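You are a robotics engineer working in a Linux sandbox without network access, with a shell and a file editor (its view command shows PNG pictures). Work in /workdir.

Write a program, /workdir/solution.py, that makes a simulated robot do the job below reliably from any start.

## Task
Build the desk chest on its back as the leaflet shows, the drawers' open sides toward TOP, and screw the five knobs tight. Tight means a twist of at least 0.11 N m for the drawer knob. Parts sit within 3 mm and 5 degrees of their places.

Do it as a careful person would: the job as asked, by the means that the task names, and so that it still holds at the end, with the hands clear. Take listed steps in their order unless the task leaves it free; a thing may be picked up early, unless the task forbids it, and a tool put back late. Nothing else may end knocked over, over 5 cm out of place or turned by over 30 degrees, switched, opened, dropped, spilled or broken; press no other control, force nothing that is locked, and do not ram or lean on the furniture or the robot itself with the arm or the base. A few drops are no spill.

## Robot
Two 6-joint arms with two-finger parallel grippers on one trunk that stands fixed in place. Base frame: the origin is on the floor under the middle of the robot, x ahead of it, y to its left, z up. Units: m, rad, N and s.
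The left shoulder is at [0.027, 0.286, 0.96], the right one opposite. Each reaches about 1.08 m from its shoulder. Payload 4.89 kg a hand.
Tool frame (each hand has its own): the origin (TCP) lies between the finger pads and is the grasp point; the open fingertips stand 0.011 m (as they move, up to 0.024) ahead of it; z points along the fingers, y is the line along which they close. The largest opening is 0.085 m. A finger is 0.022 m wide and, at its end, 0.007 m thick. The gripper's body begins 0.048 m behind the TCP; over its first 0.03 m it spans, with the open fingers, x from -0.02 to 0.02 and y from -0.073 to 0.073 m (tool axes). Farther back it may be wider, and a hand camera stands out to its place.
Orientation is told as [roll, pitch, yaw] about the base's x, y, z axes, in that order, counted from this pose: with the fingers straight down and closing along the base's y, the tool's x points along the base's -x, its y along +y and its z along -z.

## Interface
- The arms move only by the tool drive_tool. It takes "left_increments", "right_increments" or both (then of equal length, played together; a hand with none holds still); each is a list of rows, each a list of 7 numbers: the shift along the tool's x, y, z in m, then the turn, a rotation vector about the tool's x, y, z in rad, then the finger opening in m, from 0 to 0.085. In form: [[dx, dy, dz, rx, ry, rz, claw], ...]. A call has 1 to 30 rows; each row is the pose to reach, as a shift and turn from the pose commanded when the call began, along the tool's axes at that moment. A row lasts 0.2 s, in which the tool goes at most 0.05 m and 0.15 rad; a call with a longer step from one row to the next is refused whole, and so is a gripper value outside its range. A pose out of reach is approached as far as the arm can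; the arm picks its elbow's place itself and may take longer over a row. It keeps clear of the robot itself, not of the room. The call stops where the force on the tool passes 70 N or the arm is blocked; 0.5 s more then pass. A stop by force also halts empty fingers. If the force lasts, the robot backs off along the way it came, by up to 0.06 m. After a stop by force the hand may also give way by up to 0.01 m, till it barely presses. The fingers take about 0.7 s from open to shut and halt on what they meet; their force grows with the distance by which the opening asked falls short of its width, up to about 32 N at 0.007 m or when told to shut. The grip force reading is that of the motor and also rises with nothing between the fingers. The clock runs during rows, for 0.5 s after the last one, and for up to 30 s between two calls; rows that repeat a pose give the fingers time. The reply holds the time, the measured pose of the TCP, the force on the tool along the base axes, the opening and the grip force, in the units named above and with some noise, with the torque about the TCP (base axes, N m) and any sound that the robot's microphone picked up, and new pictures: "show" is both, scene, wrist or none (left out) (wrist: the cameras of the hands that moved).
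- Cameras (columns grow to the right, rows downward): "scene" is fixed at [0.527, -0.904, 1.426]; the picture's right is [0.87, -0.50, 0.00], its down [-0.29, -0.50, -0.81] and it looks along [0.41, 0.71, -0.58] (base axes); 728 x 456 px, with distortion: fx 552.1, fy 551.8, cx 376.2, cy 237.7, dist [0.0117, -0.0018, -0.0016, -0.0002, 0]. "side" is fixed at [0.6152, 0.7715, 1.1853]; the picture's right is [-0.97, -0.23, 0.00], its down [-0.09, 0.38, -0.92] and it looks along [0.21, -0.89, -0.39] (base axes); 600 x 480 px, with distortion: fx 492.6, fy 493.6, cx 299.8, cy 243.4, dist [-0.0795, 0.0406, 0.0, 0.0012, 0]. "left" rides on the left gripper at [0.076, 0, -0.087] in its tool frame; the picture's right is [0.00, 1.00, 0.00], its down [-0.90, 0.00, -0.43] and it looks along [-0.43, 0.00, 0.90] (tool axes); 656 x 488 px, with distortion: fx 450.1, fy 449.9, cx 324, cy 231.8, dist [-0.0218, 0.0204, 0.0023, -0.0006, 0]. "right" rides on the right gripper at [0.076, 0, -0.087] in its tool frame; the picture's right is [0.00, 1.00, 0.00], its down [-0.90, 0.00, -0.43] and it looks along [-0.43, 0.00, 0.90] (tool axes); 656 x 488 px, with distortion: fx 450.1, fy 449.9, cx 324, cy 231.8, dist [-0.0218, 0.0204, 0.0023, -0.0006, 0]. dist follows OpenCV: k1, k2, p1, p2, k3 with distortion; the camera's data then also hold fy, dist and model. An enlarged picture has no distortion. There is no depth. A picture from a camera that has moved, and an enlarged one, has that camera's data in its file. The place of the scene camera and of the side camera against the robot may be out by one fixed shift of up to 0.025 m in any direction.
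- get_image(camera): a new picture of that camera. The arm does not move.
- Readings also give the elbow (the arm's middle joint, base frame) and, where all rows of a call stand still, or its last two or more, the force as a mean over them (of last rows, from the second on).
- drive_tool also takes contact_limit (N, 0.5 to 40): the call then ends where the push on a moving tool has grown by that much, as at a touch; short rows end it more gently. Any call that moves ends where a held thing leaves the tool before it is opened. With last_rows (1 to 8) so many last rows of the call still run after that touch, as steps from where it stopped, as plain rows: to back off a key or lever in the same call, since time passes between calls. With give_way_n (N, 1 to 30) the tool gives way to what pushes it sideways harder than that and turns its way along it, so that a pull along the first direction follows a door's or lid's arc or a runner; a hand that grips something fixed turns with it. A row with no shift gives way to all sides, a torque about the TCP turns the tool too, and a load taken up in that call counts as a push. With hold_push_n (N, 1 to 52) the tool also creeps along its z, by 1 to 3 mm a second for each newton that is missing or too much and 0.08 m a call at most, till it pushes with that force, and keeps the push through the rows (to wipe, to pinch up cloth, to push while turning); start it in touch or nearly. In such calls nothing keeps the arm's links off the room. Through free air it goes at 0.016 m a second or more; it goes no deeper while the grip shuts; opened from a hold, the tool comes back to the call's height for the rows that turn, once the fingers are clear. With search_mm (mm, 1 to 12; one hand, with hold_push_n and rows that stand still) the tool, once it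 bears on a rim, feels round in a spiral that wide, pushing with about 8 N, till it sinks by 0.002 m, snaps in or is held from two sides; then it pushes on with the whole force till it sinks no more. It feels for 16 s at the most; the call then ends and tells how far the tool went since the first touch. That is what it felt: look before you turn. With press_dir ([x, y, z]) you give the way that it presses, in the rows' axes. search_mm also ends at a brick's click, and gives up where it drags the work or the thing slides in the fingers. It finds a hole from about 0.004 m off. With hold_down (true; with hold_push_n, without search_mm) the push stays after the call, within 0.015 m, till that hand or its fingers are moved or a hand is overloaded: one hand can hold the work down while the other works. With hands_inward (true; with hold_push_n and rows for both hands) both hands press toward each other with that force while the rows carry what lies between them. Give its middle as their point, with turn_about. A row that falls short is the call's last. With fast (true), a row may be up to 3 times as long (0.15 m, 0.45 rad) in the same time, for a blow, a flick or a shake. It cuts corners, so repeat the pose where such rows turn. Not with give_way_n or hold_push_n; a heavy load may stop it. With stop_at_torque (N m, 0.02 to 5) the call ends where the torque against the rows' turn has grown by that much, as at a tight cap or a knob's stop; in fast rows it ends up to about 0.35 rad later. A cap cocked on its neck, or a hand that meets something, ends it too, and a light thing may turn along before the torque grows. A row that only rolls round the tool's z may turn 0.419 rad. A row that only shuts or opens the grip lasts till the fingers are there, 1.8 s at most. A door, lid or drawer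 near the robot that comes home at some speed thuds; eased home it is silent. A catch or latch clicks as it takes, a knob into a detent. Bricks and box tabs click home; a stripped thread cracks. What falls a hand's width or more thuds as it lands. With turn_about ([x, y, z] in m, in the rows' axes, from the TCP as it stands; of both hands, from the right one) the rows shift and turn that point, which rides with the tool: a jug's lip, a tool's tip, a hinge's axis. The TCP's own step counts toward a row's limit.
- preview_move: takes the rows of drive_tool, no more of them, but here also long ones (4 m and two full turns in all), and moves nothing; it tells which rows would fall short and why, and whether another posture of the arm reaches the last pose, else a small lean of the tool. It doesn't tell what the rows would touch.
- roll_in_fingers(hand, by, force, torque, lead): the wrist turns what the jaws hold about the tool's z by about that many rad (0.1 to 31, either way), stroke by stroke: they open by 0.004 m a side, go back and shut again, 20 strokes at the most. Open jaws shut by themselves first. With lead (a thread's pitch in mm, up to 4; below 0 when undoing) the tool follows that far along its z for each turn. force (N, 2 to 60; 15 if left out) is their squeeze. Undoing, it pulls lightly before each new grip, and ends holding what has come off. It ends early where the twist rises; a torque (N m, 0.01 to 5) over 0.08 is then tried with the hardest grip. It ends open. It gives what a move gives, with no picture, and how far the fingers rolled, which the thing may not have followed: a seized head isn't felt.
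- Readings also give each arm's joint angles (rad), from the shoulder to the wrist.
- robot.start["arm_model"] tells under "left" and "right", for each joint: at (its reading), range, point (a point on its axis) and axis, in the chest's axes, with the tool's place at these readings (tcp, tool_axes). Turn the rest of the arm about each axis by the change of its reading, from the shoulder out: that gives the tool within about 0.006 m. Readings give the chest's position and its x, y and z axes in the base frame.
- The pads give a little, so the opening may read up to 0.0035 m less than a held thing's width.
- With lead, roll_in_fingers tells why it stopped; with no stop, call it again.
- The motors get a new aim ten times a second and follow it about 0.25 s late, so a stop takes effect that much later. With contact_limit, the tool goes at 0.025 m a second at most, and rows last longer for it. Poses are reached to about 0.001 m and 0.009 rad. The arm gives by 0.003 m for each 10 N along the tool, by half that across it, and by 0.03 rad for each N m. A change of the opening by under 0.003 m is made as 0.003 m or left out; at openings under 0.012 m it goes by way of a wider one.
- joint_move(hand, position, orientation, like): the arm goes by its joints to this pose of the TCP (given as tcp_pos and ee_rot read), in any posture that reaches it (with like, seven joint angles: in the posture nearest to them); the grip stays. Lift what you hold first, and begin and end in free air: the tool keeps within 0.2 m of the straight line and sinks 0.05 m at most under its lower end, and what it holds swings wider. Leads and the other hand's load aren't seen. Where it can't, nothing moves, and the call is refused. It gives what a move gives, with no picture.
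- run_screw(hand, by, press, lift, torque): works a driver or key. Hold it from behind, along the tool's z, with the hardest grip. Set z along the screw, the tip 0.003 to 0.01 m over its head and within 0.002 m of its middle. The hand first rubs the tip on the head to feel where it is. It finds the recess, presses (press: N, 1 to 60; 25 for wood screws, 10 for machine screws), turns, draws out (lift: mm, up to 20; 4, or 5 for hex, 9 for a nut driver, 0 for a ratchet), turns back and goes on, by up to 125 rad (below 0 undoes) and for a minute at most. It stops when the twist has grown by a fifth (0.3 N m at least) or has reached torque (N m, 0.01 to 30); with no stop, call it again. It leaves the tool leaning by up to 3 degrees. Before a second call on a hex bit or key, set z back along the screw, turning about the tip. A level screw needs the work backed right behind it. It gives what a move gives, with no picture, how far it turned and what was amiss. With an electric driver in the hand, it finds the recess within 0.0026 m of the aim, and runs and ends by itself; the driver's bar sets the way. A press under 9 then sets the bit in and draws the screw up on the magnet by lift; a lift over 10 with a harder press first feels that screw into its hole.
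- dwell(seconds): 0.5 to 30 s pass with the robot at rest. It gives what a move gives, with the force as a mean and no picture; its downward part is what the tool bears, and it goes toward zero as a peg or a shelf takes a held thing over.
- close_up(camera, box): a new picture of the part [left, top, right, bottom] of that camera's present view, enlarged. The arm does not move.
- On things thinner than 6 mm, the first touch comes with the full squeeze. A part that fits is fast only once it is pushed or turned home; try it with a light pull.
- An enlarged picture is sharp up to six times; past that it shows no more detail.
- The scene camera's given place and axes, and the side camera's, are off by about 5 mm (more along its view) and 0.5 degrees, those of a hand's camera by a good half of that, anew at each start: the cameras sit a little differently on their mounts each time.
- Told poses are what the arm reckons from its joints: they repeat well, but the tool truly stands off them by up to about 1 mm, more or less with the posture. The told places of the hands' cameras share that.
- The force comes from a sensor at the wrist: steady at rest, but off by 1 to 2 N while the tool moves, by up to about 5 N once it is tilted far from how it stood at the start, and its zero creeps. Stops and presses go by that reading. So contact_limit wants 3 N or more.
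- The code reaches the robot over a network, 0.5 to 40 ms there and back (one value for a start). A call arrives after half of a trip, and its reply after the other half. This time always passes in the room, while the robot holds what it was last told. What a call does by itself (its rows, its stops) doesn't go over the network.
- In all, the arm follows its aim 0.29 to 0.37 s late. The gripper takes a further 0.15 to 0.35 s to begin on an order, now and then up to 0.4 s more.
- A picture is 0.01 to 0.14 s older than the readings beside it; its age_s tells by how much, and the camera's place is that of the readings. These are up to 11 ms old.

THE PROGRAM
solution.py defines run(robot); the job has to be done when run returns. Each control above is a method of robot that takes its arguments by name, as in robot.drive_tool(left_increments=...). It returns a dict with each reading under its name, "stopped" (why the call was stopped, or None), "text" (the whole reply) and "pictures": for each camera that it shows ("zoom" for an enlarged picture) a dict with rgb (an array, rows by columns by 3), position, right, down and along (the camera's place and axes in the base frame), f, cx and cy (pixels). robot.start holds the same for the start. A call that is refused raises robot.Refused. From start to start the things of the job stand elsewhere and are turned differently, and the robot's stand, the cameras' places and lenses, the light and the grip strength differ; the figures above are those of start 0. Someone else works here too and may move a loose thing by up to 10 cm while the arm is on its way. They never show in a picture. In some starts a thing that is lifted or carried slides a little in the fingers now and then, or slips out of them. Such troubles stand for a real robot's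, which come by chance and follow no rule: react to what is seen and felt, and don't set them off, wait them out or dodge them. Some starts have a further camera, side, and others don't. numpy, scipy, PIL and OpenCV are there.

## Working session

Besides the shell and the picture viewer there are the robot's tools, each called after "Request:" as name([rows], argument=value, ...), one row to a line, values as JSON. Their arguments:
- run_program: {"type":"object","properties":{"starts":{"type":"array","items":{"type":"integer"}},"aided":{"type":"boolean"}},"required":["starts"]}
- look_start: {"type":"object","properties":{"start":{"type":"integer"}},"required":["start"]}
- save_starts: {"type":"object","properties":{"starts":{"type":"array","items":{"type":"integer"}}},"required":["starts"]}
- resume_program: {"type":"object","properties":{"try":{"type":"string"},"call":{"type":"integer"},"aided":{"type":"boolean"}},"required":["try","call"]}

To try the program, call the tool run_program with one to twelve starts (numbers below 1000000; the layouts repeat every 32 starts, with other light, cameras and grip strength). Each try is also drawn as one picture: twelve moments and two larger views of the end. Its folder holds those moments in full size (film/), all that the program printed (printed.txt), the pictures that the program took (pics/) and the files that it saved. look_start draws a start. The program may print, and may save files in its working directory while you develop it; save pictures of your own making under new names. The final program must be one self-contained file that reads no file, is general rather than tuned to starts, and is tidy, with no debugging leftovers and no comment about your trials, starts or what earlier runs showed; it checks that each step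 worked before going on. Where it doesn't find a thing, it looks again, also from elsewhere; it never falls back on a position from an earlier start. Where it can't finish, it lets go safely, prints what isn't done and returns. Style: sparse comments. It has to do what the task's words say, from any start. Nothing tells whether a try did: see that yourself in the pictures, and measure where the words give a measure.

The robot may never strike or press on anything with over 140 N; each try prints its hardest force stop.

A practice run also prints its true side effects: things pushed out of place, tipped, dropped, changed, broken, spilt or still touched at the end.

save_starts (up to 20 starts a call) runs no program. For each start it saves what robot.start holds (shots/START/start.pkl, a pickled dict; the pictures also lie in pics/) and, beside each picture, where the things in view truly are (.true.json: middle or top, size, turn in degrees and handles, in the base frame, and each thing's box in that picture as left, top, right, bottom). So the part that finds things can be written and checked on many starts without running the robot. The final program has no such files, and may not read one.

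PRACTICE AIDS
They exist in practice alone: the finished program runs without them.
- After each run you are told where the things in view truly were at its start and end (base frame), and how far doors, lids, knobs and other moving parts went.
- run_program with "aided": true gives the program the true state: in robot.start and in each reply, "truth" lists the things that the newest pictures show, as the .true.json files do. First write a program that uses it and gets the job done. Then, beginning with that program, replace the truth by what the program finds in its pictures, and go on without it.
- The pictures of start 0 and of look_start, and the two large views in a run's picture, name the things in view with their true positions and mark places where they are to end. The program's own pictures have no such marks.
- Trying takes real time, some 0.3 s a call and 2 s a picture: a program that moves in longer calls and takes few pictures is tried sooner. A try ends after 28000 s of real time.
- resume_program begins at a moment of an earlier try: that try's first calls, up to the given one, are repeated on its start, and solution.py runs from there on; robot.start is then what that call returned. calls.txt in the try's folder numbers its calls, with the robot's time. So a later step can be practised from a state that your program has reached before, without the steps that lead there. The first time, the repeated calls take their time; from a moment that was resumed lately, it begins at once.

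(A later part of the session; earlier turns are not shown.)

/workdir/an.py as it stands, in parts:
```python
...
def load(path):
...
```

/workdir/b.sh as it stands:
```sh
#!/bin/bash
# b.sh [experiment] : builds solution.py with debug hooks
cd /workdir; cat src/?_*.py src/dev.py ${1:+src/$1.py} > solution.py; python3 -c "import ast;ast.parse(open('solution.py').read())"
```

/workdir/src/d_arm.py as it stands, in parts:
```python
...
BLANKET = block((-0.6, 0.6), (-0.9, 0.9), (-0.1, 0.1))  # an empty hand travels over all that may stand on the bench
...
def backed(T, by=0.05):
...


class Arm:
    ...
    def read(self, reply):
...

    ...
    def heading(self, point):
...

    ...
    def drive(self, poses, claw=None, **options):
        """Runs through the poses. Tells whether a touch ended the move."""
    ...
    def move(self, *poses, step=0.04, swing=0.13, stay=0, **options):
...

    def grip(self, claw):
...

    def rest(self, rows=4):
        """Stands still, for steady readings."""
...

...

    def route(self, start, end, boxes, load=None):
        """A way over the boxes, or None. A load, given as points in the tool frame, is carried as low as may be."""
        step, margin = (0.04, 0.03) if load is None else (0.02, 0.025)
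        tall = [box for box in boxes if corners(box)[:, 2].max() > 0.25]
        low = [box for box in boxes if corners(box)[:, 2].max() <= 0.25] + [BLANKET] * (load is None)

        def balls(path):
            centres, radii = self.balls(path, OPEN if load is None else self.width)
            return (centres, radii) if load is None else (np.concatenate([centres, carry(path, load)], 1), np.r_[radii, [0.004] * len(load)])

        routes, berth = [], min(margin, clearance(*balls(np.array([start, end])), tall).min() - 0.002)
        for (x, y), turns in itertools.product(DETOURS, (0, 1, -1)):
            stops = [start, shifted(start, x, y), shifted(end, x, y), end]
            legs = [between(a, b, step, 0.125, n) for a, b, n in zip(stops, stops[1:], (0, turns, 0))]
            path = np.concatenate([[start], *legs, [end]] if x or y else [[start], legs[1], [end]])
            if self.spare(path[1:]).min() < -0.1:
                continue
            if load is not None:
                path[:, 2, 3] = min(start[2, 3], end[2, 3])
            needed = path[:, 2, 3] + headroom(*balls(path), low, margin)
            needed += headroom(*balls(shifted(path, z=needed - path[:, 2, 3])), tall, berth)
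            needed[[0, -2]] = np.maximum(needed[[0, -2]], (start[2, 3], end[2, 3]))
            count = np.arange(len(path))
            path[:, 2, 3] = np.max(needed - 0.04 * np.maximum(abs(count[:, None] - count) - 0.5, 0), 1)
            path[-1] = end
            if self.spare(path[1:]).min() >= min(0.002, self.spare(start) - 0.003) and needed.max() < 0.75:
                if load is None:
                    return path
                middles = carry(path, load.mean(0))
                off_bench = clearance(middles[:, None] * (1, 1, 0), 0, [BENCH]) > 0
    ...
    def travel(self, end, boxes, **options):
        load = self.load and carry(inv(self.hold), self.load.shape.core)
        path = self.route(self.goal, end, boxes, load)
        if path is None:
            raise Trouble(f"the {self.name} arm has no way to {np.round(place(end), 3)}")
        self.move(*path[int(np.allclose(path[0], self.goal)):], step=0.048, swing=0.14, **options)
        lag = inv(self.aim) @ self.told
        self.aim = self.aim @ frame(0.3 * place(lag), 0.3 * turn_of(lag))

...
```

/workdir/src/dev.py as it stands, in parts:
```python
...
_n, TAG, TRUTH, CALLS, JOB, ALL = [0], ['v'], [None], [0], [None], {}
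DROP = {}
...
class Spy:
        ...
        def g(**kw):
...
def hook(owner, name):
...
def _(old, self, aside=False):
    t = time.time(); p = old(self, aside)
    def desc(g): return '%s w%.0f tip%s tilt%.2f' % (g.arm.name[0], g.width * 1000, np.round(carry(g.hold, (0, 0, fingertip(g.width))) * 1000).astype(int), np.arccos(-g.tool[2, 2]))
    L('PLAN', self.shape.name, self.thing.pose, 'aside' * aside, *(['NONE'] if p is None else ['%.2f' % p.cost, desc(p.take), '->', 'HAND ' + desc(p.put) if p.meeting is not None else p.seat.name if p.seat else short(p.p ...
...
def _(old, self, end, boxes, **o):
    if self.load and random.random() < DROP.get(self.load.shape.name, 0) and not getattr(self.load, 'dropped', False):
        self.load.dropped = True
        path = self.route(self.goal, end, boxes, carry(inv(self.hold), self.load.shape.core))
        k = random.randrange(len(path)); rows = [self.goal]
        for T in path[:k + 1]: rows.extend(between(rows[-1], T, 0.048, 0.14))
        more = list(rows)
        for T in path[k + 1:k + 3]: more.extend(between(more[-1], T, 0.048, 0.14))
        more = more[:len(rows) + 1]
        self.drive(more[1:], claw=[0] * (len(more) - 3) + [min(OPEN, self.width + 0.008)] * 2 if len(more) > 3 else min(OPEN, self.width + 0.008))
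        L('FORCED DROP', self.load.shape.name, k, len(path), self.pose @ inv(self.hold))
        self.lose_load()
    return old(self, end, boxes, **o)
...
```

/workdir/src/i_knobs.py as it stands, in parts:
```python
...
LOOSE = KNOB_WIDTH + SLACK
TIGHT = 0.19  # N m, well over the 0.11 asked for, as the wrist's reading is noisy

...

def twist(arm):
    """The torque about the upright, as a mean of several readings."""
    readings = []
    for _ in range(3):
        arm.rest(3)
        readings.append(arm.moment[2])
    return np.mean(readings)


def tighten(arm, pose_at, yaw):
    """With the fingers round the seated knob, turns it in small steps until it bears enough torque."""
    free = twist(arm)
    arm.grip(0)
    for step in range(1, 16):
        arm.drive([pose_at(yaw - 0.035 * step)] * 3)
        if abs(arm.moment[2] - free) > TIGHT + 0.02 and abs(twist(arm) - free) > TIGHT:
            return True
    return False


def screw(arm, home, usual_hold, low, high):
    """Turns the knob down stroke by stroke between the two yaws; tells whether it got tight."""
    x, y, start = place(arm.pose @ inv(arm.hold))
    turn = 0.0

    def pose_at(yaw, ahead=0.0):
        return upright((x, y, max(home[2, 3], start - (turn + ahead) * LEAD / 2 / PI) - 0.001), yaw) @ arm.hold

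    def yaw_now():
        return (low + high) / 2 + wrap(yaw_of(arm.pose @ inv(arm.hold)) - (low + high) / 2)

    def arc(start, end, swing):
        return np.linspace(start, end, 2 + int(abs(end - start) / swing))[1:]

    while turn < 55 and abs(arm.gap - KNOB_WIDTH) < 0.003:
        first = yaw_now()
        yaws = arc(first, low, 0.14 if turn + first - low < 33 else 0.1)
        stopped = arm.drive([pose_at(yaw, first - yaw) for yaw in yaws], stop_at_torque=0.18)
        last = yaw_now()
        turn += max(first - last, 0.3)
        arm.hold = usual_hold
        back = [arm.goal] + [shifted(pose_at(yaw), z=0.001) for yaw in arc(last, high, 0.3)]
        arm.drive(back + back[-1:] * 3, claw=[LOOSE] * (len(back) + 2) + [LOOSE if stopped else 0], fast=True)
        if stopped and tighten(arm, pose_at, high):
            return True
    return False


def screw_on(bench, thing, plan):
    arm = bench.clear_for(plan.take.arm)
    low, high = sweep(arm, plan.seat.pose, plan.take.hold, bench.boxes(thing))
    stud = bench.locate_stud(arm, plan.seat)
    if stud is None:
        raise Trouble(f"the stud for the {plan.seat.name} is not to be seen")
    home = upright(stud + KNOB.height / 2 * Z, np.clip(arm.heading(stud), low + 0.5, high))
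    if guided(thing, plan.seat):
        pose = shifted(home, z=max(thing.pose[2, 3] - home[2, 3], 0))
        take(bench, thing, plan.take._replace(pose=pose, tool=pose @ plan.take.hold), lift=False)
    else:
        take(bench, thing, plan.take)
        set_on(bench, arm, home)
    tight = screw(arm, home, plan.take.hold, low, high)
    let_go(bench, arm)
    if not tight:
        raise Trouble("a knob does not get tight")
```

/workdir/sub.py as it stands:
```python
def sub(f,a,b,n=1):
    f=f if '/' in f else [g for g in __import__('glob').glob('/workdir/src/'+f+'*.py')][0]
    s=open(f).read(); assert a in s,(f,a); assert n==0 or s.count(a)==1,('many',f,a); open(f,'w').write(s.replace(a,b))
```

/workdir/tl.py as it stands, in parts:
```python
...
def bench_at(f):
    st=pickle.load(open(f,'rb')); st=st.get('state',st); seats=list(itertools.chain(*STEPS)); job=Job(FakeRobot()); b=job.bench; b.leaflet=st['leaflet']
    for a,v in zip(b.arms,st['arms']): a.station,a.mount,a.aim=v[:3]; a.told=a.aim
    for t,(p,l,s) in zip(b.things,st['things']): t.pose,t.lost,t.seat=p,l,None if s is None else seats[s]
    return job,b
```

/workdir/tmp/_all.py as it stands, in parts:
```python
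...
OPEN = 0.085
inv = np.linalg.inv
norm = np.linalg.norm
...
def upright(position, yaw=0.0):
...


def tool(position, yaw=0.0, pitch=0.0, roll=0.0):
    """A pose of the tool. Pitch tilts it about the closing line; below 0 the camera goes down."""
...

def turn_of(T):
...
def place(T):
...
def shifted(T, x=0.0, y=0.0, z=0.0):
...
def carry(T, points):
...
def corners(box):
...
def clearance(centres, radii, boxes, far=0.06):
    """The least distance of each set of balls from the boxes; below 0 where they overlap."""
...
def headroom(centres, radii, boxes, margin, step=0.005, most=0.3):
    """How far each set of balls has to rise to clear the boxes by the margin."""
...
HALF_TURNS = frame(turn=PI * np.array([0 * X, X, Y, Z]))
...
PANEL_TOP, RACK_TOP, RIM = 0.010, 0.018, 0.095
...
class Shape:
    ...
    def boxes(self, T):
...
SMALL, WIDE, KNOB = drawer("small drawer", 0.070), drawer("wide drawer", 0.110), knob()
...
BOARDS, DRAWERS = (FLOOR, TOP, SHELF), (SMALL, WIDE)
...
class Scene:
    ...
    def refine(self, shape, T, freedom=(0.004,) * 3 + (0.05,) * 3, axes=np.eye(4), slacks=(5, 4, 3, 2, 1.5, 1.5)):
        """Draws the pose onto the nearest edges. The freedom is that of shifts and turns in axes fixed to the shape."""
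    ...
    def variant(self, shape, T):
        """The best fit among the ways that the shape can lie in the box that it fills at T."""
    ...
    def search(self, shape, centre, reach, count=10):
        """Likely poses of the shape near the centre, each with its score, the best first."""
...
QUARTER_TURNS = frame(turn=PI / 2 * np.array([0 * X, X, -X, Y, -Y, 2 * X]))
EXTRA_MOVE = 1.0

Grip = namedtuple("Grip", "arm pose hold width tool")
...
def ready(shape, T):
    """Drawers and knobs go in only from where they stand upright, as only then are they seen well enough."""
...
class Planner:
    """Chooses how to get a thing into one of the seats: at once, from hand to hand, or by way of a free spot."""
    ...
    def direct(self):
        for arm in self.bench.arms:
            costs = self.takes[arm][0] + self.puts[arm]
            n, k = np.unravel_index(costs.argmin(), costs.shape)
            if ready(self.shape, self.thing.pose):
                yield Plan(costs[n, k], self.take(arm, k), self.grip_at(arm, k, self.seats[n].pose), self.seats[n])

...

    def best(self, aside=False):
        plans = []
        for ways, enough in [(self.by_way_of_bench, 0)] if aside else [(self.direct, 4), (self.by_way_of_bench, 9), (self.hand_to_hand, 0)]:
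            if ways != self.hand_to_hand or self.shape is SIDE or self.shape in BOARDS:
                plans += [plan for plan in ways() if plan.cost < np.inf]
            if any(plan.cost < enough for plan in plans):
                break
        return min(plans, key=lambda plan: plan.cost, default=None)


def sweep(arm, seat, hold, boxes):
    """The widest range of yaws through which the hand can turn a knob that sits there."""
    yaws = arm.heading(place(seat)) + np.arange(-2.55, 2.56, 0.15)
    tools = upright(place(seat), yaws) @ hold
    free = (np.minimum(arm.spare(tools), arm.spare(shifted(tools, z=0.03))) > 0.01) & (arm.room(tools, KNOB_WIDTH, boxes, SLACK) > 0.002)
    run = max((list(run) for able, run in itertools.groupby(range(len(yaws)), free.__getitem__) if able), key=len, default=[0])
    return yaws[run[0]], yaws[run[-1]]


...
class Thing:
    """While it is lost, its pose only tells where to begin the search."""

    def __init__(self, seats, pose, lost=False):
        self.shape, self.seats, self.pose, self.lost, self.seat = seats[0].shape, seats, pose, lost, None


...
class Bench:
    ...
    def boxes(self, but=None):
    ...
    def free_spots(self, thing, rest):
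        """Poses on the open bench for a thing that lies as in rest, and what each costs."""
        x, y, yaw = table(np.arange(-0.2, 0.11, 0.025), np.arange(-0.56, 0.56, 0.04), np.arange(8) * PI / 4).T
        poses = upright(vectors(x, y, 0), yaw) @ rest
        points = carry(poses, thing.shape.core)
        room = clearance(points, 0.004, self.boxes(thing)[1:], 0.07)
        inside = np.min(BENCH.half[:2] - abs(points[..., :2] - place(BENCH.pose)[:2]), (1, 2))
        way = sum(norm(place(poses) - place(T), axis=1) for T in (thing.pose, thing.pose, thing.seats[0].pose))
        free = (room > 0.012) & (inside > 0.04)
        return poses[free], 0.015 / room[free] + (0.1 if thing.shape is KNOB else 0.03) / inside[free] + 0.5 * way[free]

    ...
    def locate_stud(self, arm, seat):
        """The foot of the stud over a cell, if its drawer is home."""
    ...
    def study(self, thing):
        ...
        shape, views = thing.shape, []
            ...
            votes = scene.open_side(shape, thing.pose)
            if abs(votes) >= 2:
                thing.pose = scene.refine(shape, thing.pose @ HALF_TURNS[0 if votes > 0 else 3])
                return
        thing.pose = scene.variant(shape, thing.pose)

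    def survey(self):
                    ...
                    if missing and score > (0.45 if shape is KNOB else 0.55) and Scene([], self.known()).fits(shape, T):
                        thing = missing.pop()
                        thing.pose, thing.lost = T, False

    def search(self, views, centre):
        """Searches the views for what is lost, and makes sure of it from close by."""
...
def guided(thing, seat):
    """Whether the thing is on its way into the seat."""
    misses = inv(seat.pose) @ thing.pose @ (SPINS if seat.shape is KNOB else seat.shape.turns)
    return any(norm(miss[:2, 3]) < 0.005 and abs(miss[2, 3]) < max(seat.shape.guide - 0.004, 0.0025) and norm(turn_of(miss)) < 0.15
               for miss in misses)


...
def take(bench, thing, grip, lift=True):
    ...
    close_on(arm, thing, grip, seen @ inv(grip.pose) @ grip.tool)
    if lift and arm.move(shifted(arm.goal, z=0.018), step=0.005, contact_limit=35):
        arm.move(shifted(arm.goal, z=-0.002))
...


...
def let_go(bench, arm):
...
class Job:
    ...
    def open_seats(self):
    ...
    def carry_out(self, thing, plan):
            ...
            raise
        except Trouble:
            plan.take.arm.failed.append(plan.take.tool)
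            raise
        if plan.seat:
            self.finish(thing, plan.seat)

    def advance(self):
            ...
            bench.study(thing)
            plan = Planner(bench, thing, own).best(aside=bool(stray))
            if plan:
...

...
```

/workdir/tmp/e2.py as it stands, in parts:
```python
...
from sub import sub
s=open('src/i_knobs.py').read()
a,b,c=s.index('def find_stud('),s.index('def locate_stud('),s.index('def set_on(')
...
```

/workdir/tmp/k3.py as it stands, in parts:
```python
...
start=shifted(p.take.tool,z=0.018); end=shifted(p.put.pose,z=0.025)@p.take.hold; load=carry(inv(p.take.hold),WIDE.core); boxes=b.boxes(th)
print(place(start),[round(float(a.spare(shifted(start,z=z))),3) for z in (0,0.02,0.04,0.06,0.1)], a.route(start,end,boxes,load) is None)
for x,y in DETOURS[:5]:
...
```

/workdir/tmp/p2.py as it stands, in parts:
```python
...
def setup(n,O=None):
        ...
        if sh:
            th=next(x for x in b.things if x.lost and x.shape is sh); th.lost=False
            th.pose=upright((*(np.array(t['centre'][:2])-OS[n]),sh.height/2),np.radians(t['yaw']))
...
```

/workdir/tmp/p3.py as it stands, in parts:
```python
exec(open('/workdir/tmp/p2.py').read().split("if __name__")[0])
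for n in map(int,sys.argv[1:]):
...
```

```bash
cd /workdir && python3 - <<'E'
from sub import sub
sub('d_','''        tall = [box for box in boxes if corners(box)[:, 2].max() > 0.25]
        low = [box for box in boxes if corners(box)[:, 2].max() <= 0.25] + [BLANKET] * (load is None)
''','')
sub('d_','''        routes, berth = [], min(margin, clearance(*balls(np.array([start, end])), tall).min() - 0.002)
''','''        routes, ends = [], balls(np.array([start, end]))
        berths = [([box for box in boxes if corners(box)[:, 2].max() <= 0.25] + [BLANKET] * (load is None), margin)]
        berths += [([box], clearance(*ends, [box], margin).min() - 0.002) for box in boxes if corners(box)[:, 2].max() > 0.25]
''')
sub('d_','''            needed = path[:, 2, 3] + headroom(*balls(path), low, margin)
            needed += headroom(*balls(shifted(path, z=needed - path[:, 2, 3])), tall, berth)
''','''            (centres, radii), rise = balls(path), np.zeros(len(path))
            for group, berth in berths:
                rise += headroom(centres + rise[:, None, None] * Z, radii, group, berth)
            needed = path[:, 2, 3] + rise
''')
sub('d_','''        """A way over the boxes, or None. A load, given as points in the tool frame, is carried as low as may be."""
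        step, margin = (0.04, 0.03) if load is None else (0.02, 0.025)

''','''        """A way over the boxes, or None. A load, given as points in the tool frame, is carried as low as may be.

        Tall boxes may be passed as closely as the ends of the way lie to them.
        """
        def balls(path):
            centres, radii = self.balls(path, OPEN if load is None else width)
            return (centres, radii) if load is None else (np.concatenate([centres, carry(path, load)], 1), np.r_[radii, [0.004] * len(load)])

        step, margin = (0.04, 0.03) if load is None else (0.02, 0.025)
''')
sub('d_','''        def balls(path):
            centres, radii = self.balls(path, OPEN if load is None else self.width)
            return (centres, radii) if load is None else (np.concatenate([centres, carry(path, load)], 1), np.r_[radii, [0.004] * len(load)])

''','')
sub('d_','def route(self, start, end, boxes, load=None):','def route(self, start, end, boxes, load=None, width=OPEN):')
sub('d_','self.balls(path, OPEN if load is None else width)','self.balls(path, width)')
sub('d_','''        load = self.load and carry(inv(self.hold), self.load.shape.core)
        path = self.route(self.goal, end, boxes, load)
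''','''        load = (carry(inv(self.hold), self.load.shape.core), self.width) if self.load else ()
        path = self.route(self.goal, end, boxes, *load)
''')
sub('dev','carry(inv(self.hold), self.load.shape.core))','carry(inv(self.hold), self.load.shape.core), self.width)')
sub('dev','np.arccos(-g.tool[2, 2]))','np.arccos(min(1, -g.tool[2, 2])))')
sub('/workdir/tmp/p2.py','end,boxes,load)','end,boxes,load,a.width)')
# planner: routes, sure
sub('f_','''            if ready(self.shape, self.thing.pose):
''','''            if self.thing.sure and ready(self.shape, self.thing.pose):
''')
sub('f_','''    def best(self, aside=False):
''','''    def passable(self, plan):
        """Whether the hand has a way to the thing, and on with it."""
        take, arm = plan.take, plan.take.arm
        over = plan.meeting if plan.meeting is not None else shifted(plan.put.pose, z=0.025 + self.shape.guide * bool(plan.seat))
        if self.shape is KNOB and plan.seat:
            over = upright(place(over), arm.heading(place(over)))
        if (arm.route(arm.goal, backed(take.tool), self.bench.boxes()) is None or
                arm.route(shifted(take.tool, z=LIFT), over @ take.hold, self.boxes, carry(inv(take.hold), self.shape.core), take.width) is None):
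            arm.failed.append(take.tool)
            return False
        return True

    def best(self, aside=False):
''')
sub('f_','EXTRA_MOVE = 1.0\n','EXTRA_MOVE, LIFT = 1.0, 0.018\n')
sub('h_','arm.move(shifted(arm.goal, z=0.018), step','arm.move(shifted(arm.goal, z=LIFT), step')
sub('f_','''def sweep(arm''','''def plan_move(bench, thing, seats, aside):
    for _ in range(6):
        planner = Planner(bench, thing, seats)
        plan = planner.best(aside)
        if plan is None or planner.passable(plan):
            return plan
    return None


def sweep(arm''')
sub('j_','plan = Planner(bench, thing, own).best(aside=bool(stray))','plan = plan_move(bench, thing, own, aside=bool(stray))')
sub('j_','''            except Trouble:
                if arm.load:
                    let_go(self.bench, arm)
''','''            except Trouble:
                if arm.load:
                    arm.move(shifted(arm.goal, z=-carry(arm.pose @ inv(arm.hold), arm.load.shape.core)[:, 2].min()), contact_limit=4)
                    let_go(self.bench, arm)
''')
sub('g_','''    """While it is lost, its pose only tells where to begin the search."""

    def __init__(self, seats, pose, lost=False):
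        self.shape, self.seats, self.pose, self.lost, self.seat = seats[0].shape, seats, pose, lost, None
''','''    """While it is lost, its pose only tells where to begin the search. A drawer is sure once its open side was seen."""

    def __init__(self, seats, pose, lost=False):
        self.shape, self.seats, self.seat = seats[0].shape, seats, None
        self.found_at(pose)
        self.lost = lost

    def found_at(self, pose):
        self.pose, self.lost, self.sure = pose, False, self.shape not in DRAWERS
''')
sub('g_','''            if abs(votes) >= 2:
                thing.pose = scene.refine(shape, thing.pose @ HALF_TURNS[0 if votes > 0 else 3])
                return
        thing.pose = scene.variant(shape, thing.pose)
''','''            if votes >= 2 - thing.sure or votes <= -2:
                thing.pose, thing.sure = scene.refine(shape, thing.pose @ HALF_TURNS[0 if votes > 0 else 3]), True
                return
        if not thing.sure:
            thing.pose = scene.variant(shape, thing.pose)
''')
sub('g_','''                        thing = missing.pop()
                        thing.pose, thing.lost = T, False
''','''                        missing.pop().found_at(T)
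''')
sub('g_','''                        thing.pose, thing.lost = T, False
''','''                        thing.found_at(T)
''')
# knobs
sub('i_','TIGHT = 0.19  # N m, well over the 0.11 asked for, as the wrist\'s reading is noisy','TIGHT = 0.11')
s=open('src/i_knobs.py').read(); a=s.index('def twist'); b=s.index('def screw(')
s=s[:a]+'''def tighten(arm, pose_at, yaw):
    """With the fingers round the seated knob, turns it in small steps until it clearly bears enough torque."""
    free, twists = [], []
    for _ in range(5):
        arm.rest(3)
        free.append(arm.moment[2])
    arm.grip(0)
    for step in range(1, 16):
        arm.drive([pose_at(yaw - 0.035 * step)] * 3)
        twists.append(arm.moment[2] - np.mean(free))
        if any(np.sum(twists[-count:]) / count > TIGHT + margin for count, margin in ((2, 0.1), (5, 0.05), (10, 0.02))):
            return True
    return False


'''+s[b:]
open('src/i_knobs.py','w').write(s)
sub('i_','''        first = yaw_now()
''','''        first, free = yaw_now(), arm.moment[2]
''')
sub('i_','stop_at_torque=0.18)','stop_at_torque=0.16) or arm.moment[2] - free > 0.1')
sub('i_','''    stud = bench.locate_stud(arm, plan.seat)
''','''    begun = guided(thing, plan.seat)
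    stud = place(thing.pose) * (1, 1, 0) + RIM * Z if begun else bench.locate_stud(arm, plan.seat)
''')
sub('i_','    if guided(thing, plan.seat):\n','    if begun:\n')
E
sed -n '/def route/,/routes, ends/p' src/d_arm.py; python3 tmp/k3.py | head -1; time python3 tmp/p2.py 4 | cut -c1-150
```

```text
    def route(self, start, end, boxes, load=None, width=OPEN):
        """A way over the boxes, or None. A load, given as points in the tool frame, is carried as low as may be.

        Tall boxes may be passed as closely as the ends of the way lie to them.
        """
        def balls(path):
            centres, radii = self.balls(path, width)
            return (centres, radii) if load is None else (np.concatenate([centres, carry(path, load)], 1), np.r_[radii, [0.004] * len(load)])

        step, margin = (0.04, 0.03) if load is None else (0.02, 0.025)
        routes, ends = [], balls(np.array([start, end]))
[ 0.1806 -0.3536  0.1099] [0.018, 0.016, 0.015, 0.013, 0.007] False
layout 4 (0.899, -0.1)
  side          2.18 r w14 tip[-35   0   9] tilt0.39  -> right side R 22 (28, np.float64(0.07)) 0.1+0.1s
  side          0.85 l w14 tip[-3  0 -9] tilt0.13  -> left side R 11 (18, np.float64(0.097)) 0.0+0.1s
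  floor         5.67 l w12 tip[0 0 8] tilt0.00  -> spot [-0.15  0.04  0.04] up[0. 0. 1.] R 15 (19, np.float64(0.098)) 0.9+0.1s
  floor         2.87 r w12 tip[ 0  0 17] tilt0.79  -> floor R 17 (14, np.float64(0.113)) 0.3+0.1s
  top           2.08 l w12 tip[0 0 8] tilt0.39  -> top R 16 (20, np.float64(0.116)) 0.8+0.1s
  shelf         5.95 l w12 tip[20  0  8] tilt0.67 LEAN 0.16 -> shelf R 16 (20, np.float64(0.114)) 1.3+0.1s
  divider       1.09 r w10 tip[6 0 8] tilt0.26  -> right divider R 19 (16, np.float64(0.113)) 1.6+0.1s
  divider       1.14 l w10 tip[6 0 8] tilt0.26  -> left divider R 14 (14, np.float64(0.096)) 1.1+0.1s
  divider       2.14 r w10 tip[6 0 8] tilt0.52  -> lower divider R 22 (19, np.float64(0.091)) 0.9+0.1s
  foot          1.31 r w28 tip[2 0 8] tilt0.26  -> right foot R 19 (24, np.float64(0.112)) 1.3+0.1s
  foot          2.29 l w28 tip[8 0 8] tilt0.52  -> left foot R 12 (18, np.float64(0.075)) 0.6+0.1s
  small drawer  3.88 r w70 tip[ 0  0 -8] tilt0.00  -> spot [-0.13 -0.24  0.04] up[0. 0. 1.] R 13 (13, np.float64(0.029)) 2.8+0.1s
  small drawer  3.78 r w70 tip[ 0  0 -8] tilt0.00  -> spot [-0.13 -0.24  0.04] up[0. 0. 1.] R 11 (3, np.float64(0.029)) 1.6+0.1s
  small drawer  3.78 r w70 tip[ 0  0 -8] tilt0.00  -> spot [-0.13 -0.24  0.04] up[0. 0. 1.] R 11 (3, np.float64(0.029)) 1.6+0.1s
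  small drawer  3.78 r w70 tip[ 0  0 -8] tilt0.00  -> spot [-0.13 -0.24  0.04] up[0. 0. 1.] R 11 (3, np.float64(0.029)) 1.6+0.1s
  small drawer  3.78 r w70 tip[ 0  0 -8] tilt0.00  -> spot [-0.13 -0.24  0.04] up[0. 0. 1.] R 11 (3, np.float64(0.029)) 1.6+0.1s
  small drawer  3.78 r w70 tip[ 0  0 -8] tilt0.00  -> spot [-0.13 -0.24  0.04] up[0. 0. 1.] R 11 (3, np.float64(0.029)) 1.6+0.1s
  small drawer  3.78 r w70 tip[ 0  0 -8] tilt0.00  -> spot [-0.13 -0.24  0.04] up[0. 0. 1.] R 11 (3, np.float64(0.029)) 1.7+0.1s
  small drawer  3.78 r w70 tip[ 0  0 -8] tilt0.00  -> spot [-0.13 -0.24  0.04] up[0. 0. 1.] R 11 (3, np.float64(0.029)) 1.7+0.1s
  small drawer  3.78 r w70 tip[ 0  0 -8] tilt0.00  -> spot [-0.13 -0.24  0.04] up[0. 0. 1.] R 11 (3, np.float64(0.029)) 1.6+0.1s
  small drawer  3.78 r w70 tip[ 0  0 -8] tilt0.00  -> spot [-0.13 -0.24  0.04] up[0. 0. 1.] R 11 (3, np.float64(0.029)) 1.6+0.1s
  small drawer  3.78 r w70 tip[ 0  0 -8] tilt0.00  -> spot [-0.13 -0.24  0.04] up[0. 0. 1.] R 11 (3, np.float64(0.029)) 1.6+0.1s
  small drawer  3.78 r w70 tip[ 0  0 -8] tilt0.00  -> spot [-0.13 -0.24  0.04] up[0. 0. 1.] R 11 (3, np.float64(0.029)) 1.6+0.1s
  small drawer  3.78 r w70 tip[ 0  0 -8] tilt0.00  -> spot [-0.13 -0.24  0.04] up[0. 0. 1.] R 11 (3, np.float64(0.029)) 1.6+0.1s
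  small drawer  3.78 r w70 tip[ 0  0 -8] tilt0.00  -> spot [-0.13 -0.24  0.04] up[0. 0. 1.] R 11 (3, np.float64(0.029)) 1.5+0.1s
  knob          1.46 r w23 tip[ 3  0 -5] tilt0.30  -> knob 1 R 14 (17, np.float64(0.118)) 0.3+0.1s
real	0m35.480s
user	0m58.727s
sys	0m0.605s
```

```bash
cd /workdir && python3 - <<'E'
from sub import sub
sub('g_','''        way = sum(norm(place(poses) - place(T), axis=1) for T in (thing.pose, thing.pose, thing.seats[0].pose))
''','''        way = sum(norm(place(poses) - place(T), axis=1) for T in (thing.pose, thing.pose, thing.seats[0].pose))
        way += 6 * (norm(poses - thing.pose, axis=1) @ (1, 1, 1, 10) < 1)
''')
sub('g_','''    return any(norm(miss[:2, 3]) < 0.005 and abs(miss[2, 3]) < max(seat.shape.guide - 0.004, 0.0025) and norm(turn_of(miss)) < 0.15
               for miss in misses)''','''    depth = 0.0075 if seat.shape is KNOB else max(seat.shape.guide - 0.004, 0.0025)
    return any(norm(miss[:2, 3]) < 0.005 and abs(miss[2, 3]) < depth and norm(turn_of(miss)) < 0.15 for miss in misses)''')
sub('i_','''    stud = place(thing.pose) * (1, 1, 0) + RIM * Z if begun else bench.locate_stud(arm, plan.seat)
''','''    stud = place(thing.pose if begun else plan.seat.pose) * (1, 1, 0) + RIM * Z
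    if norm((stud - place(thing.pose))[:2]) > 0.025:
        stud = bench.locate_stud(arm, plan.seat)
''')
sub('/workdir/tmp/p2.py','th.lost=False','th.lost=False; th.sure=True')
s=open('tl.py').read().replace("t.pose,t.lost,t.seat=p,l,None if s is None else seats[s]\n    return job","t.pose,t.lost,t.seat,t.sure=p,l,None if s is None else seats[s],True\n    return job"); open('tl.py','w').write(s)
E
cat > src/x4.py <<'E'
DROP.update({k: 0.25 for k in ('side', 'floor', 'top', 'shelf', 'divider', 'foot')}, most=99)
@hook(Job, 'advance')
def _(old, self):
    n = len(self.open_seats())
    ALL['same'] = ALL.get('same', 0) + 1 if n >= ALL.get('few', 99) else 0
    ALL['few'] = min(n, ALL.get('few', 99))
    if n <= 10 or ALL['same'] > 7: raise RuntimeError('enough %d' % n)
    return old(self)
@hook(Bench, 'review')
def _(old, self, centre):
    ALL['rev'] = ALL.get('rev', 0) + 1 if ALL.get('revn') == ALL.get('few') else 0
    ALL['revn'] = ALL.get('few')
    if ALL['rev'] > 9: raise RuntimeError('enough reviews')
    return old(self, centre)
E
./b.sh x4
```

```text
(no output)
```

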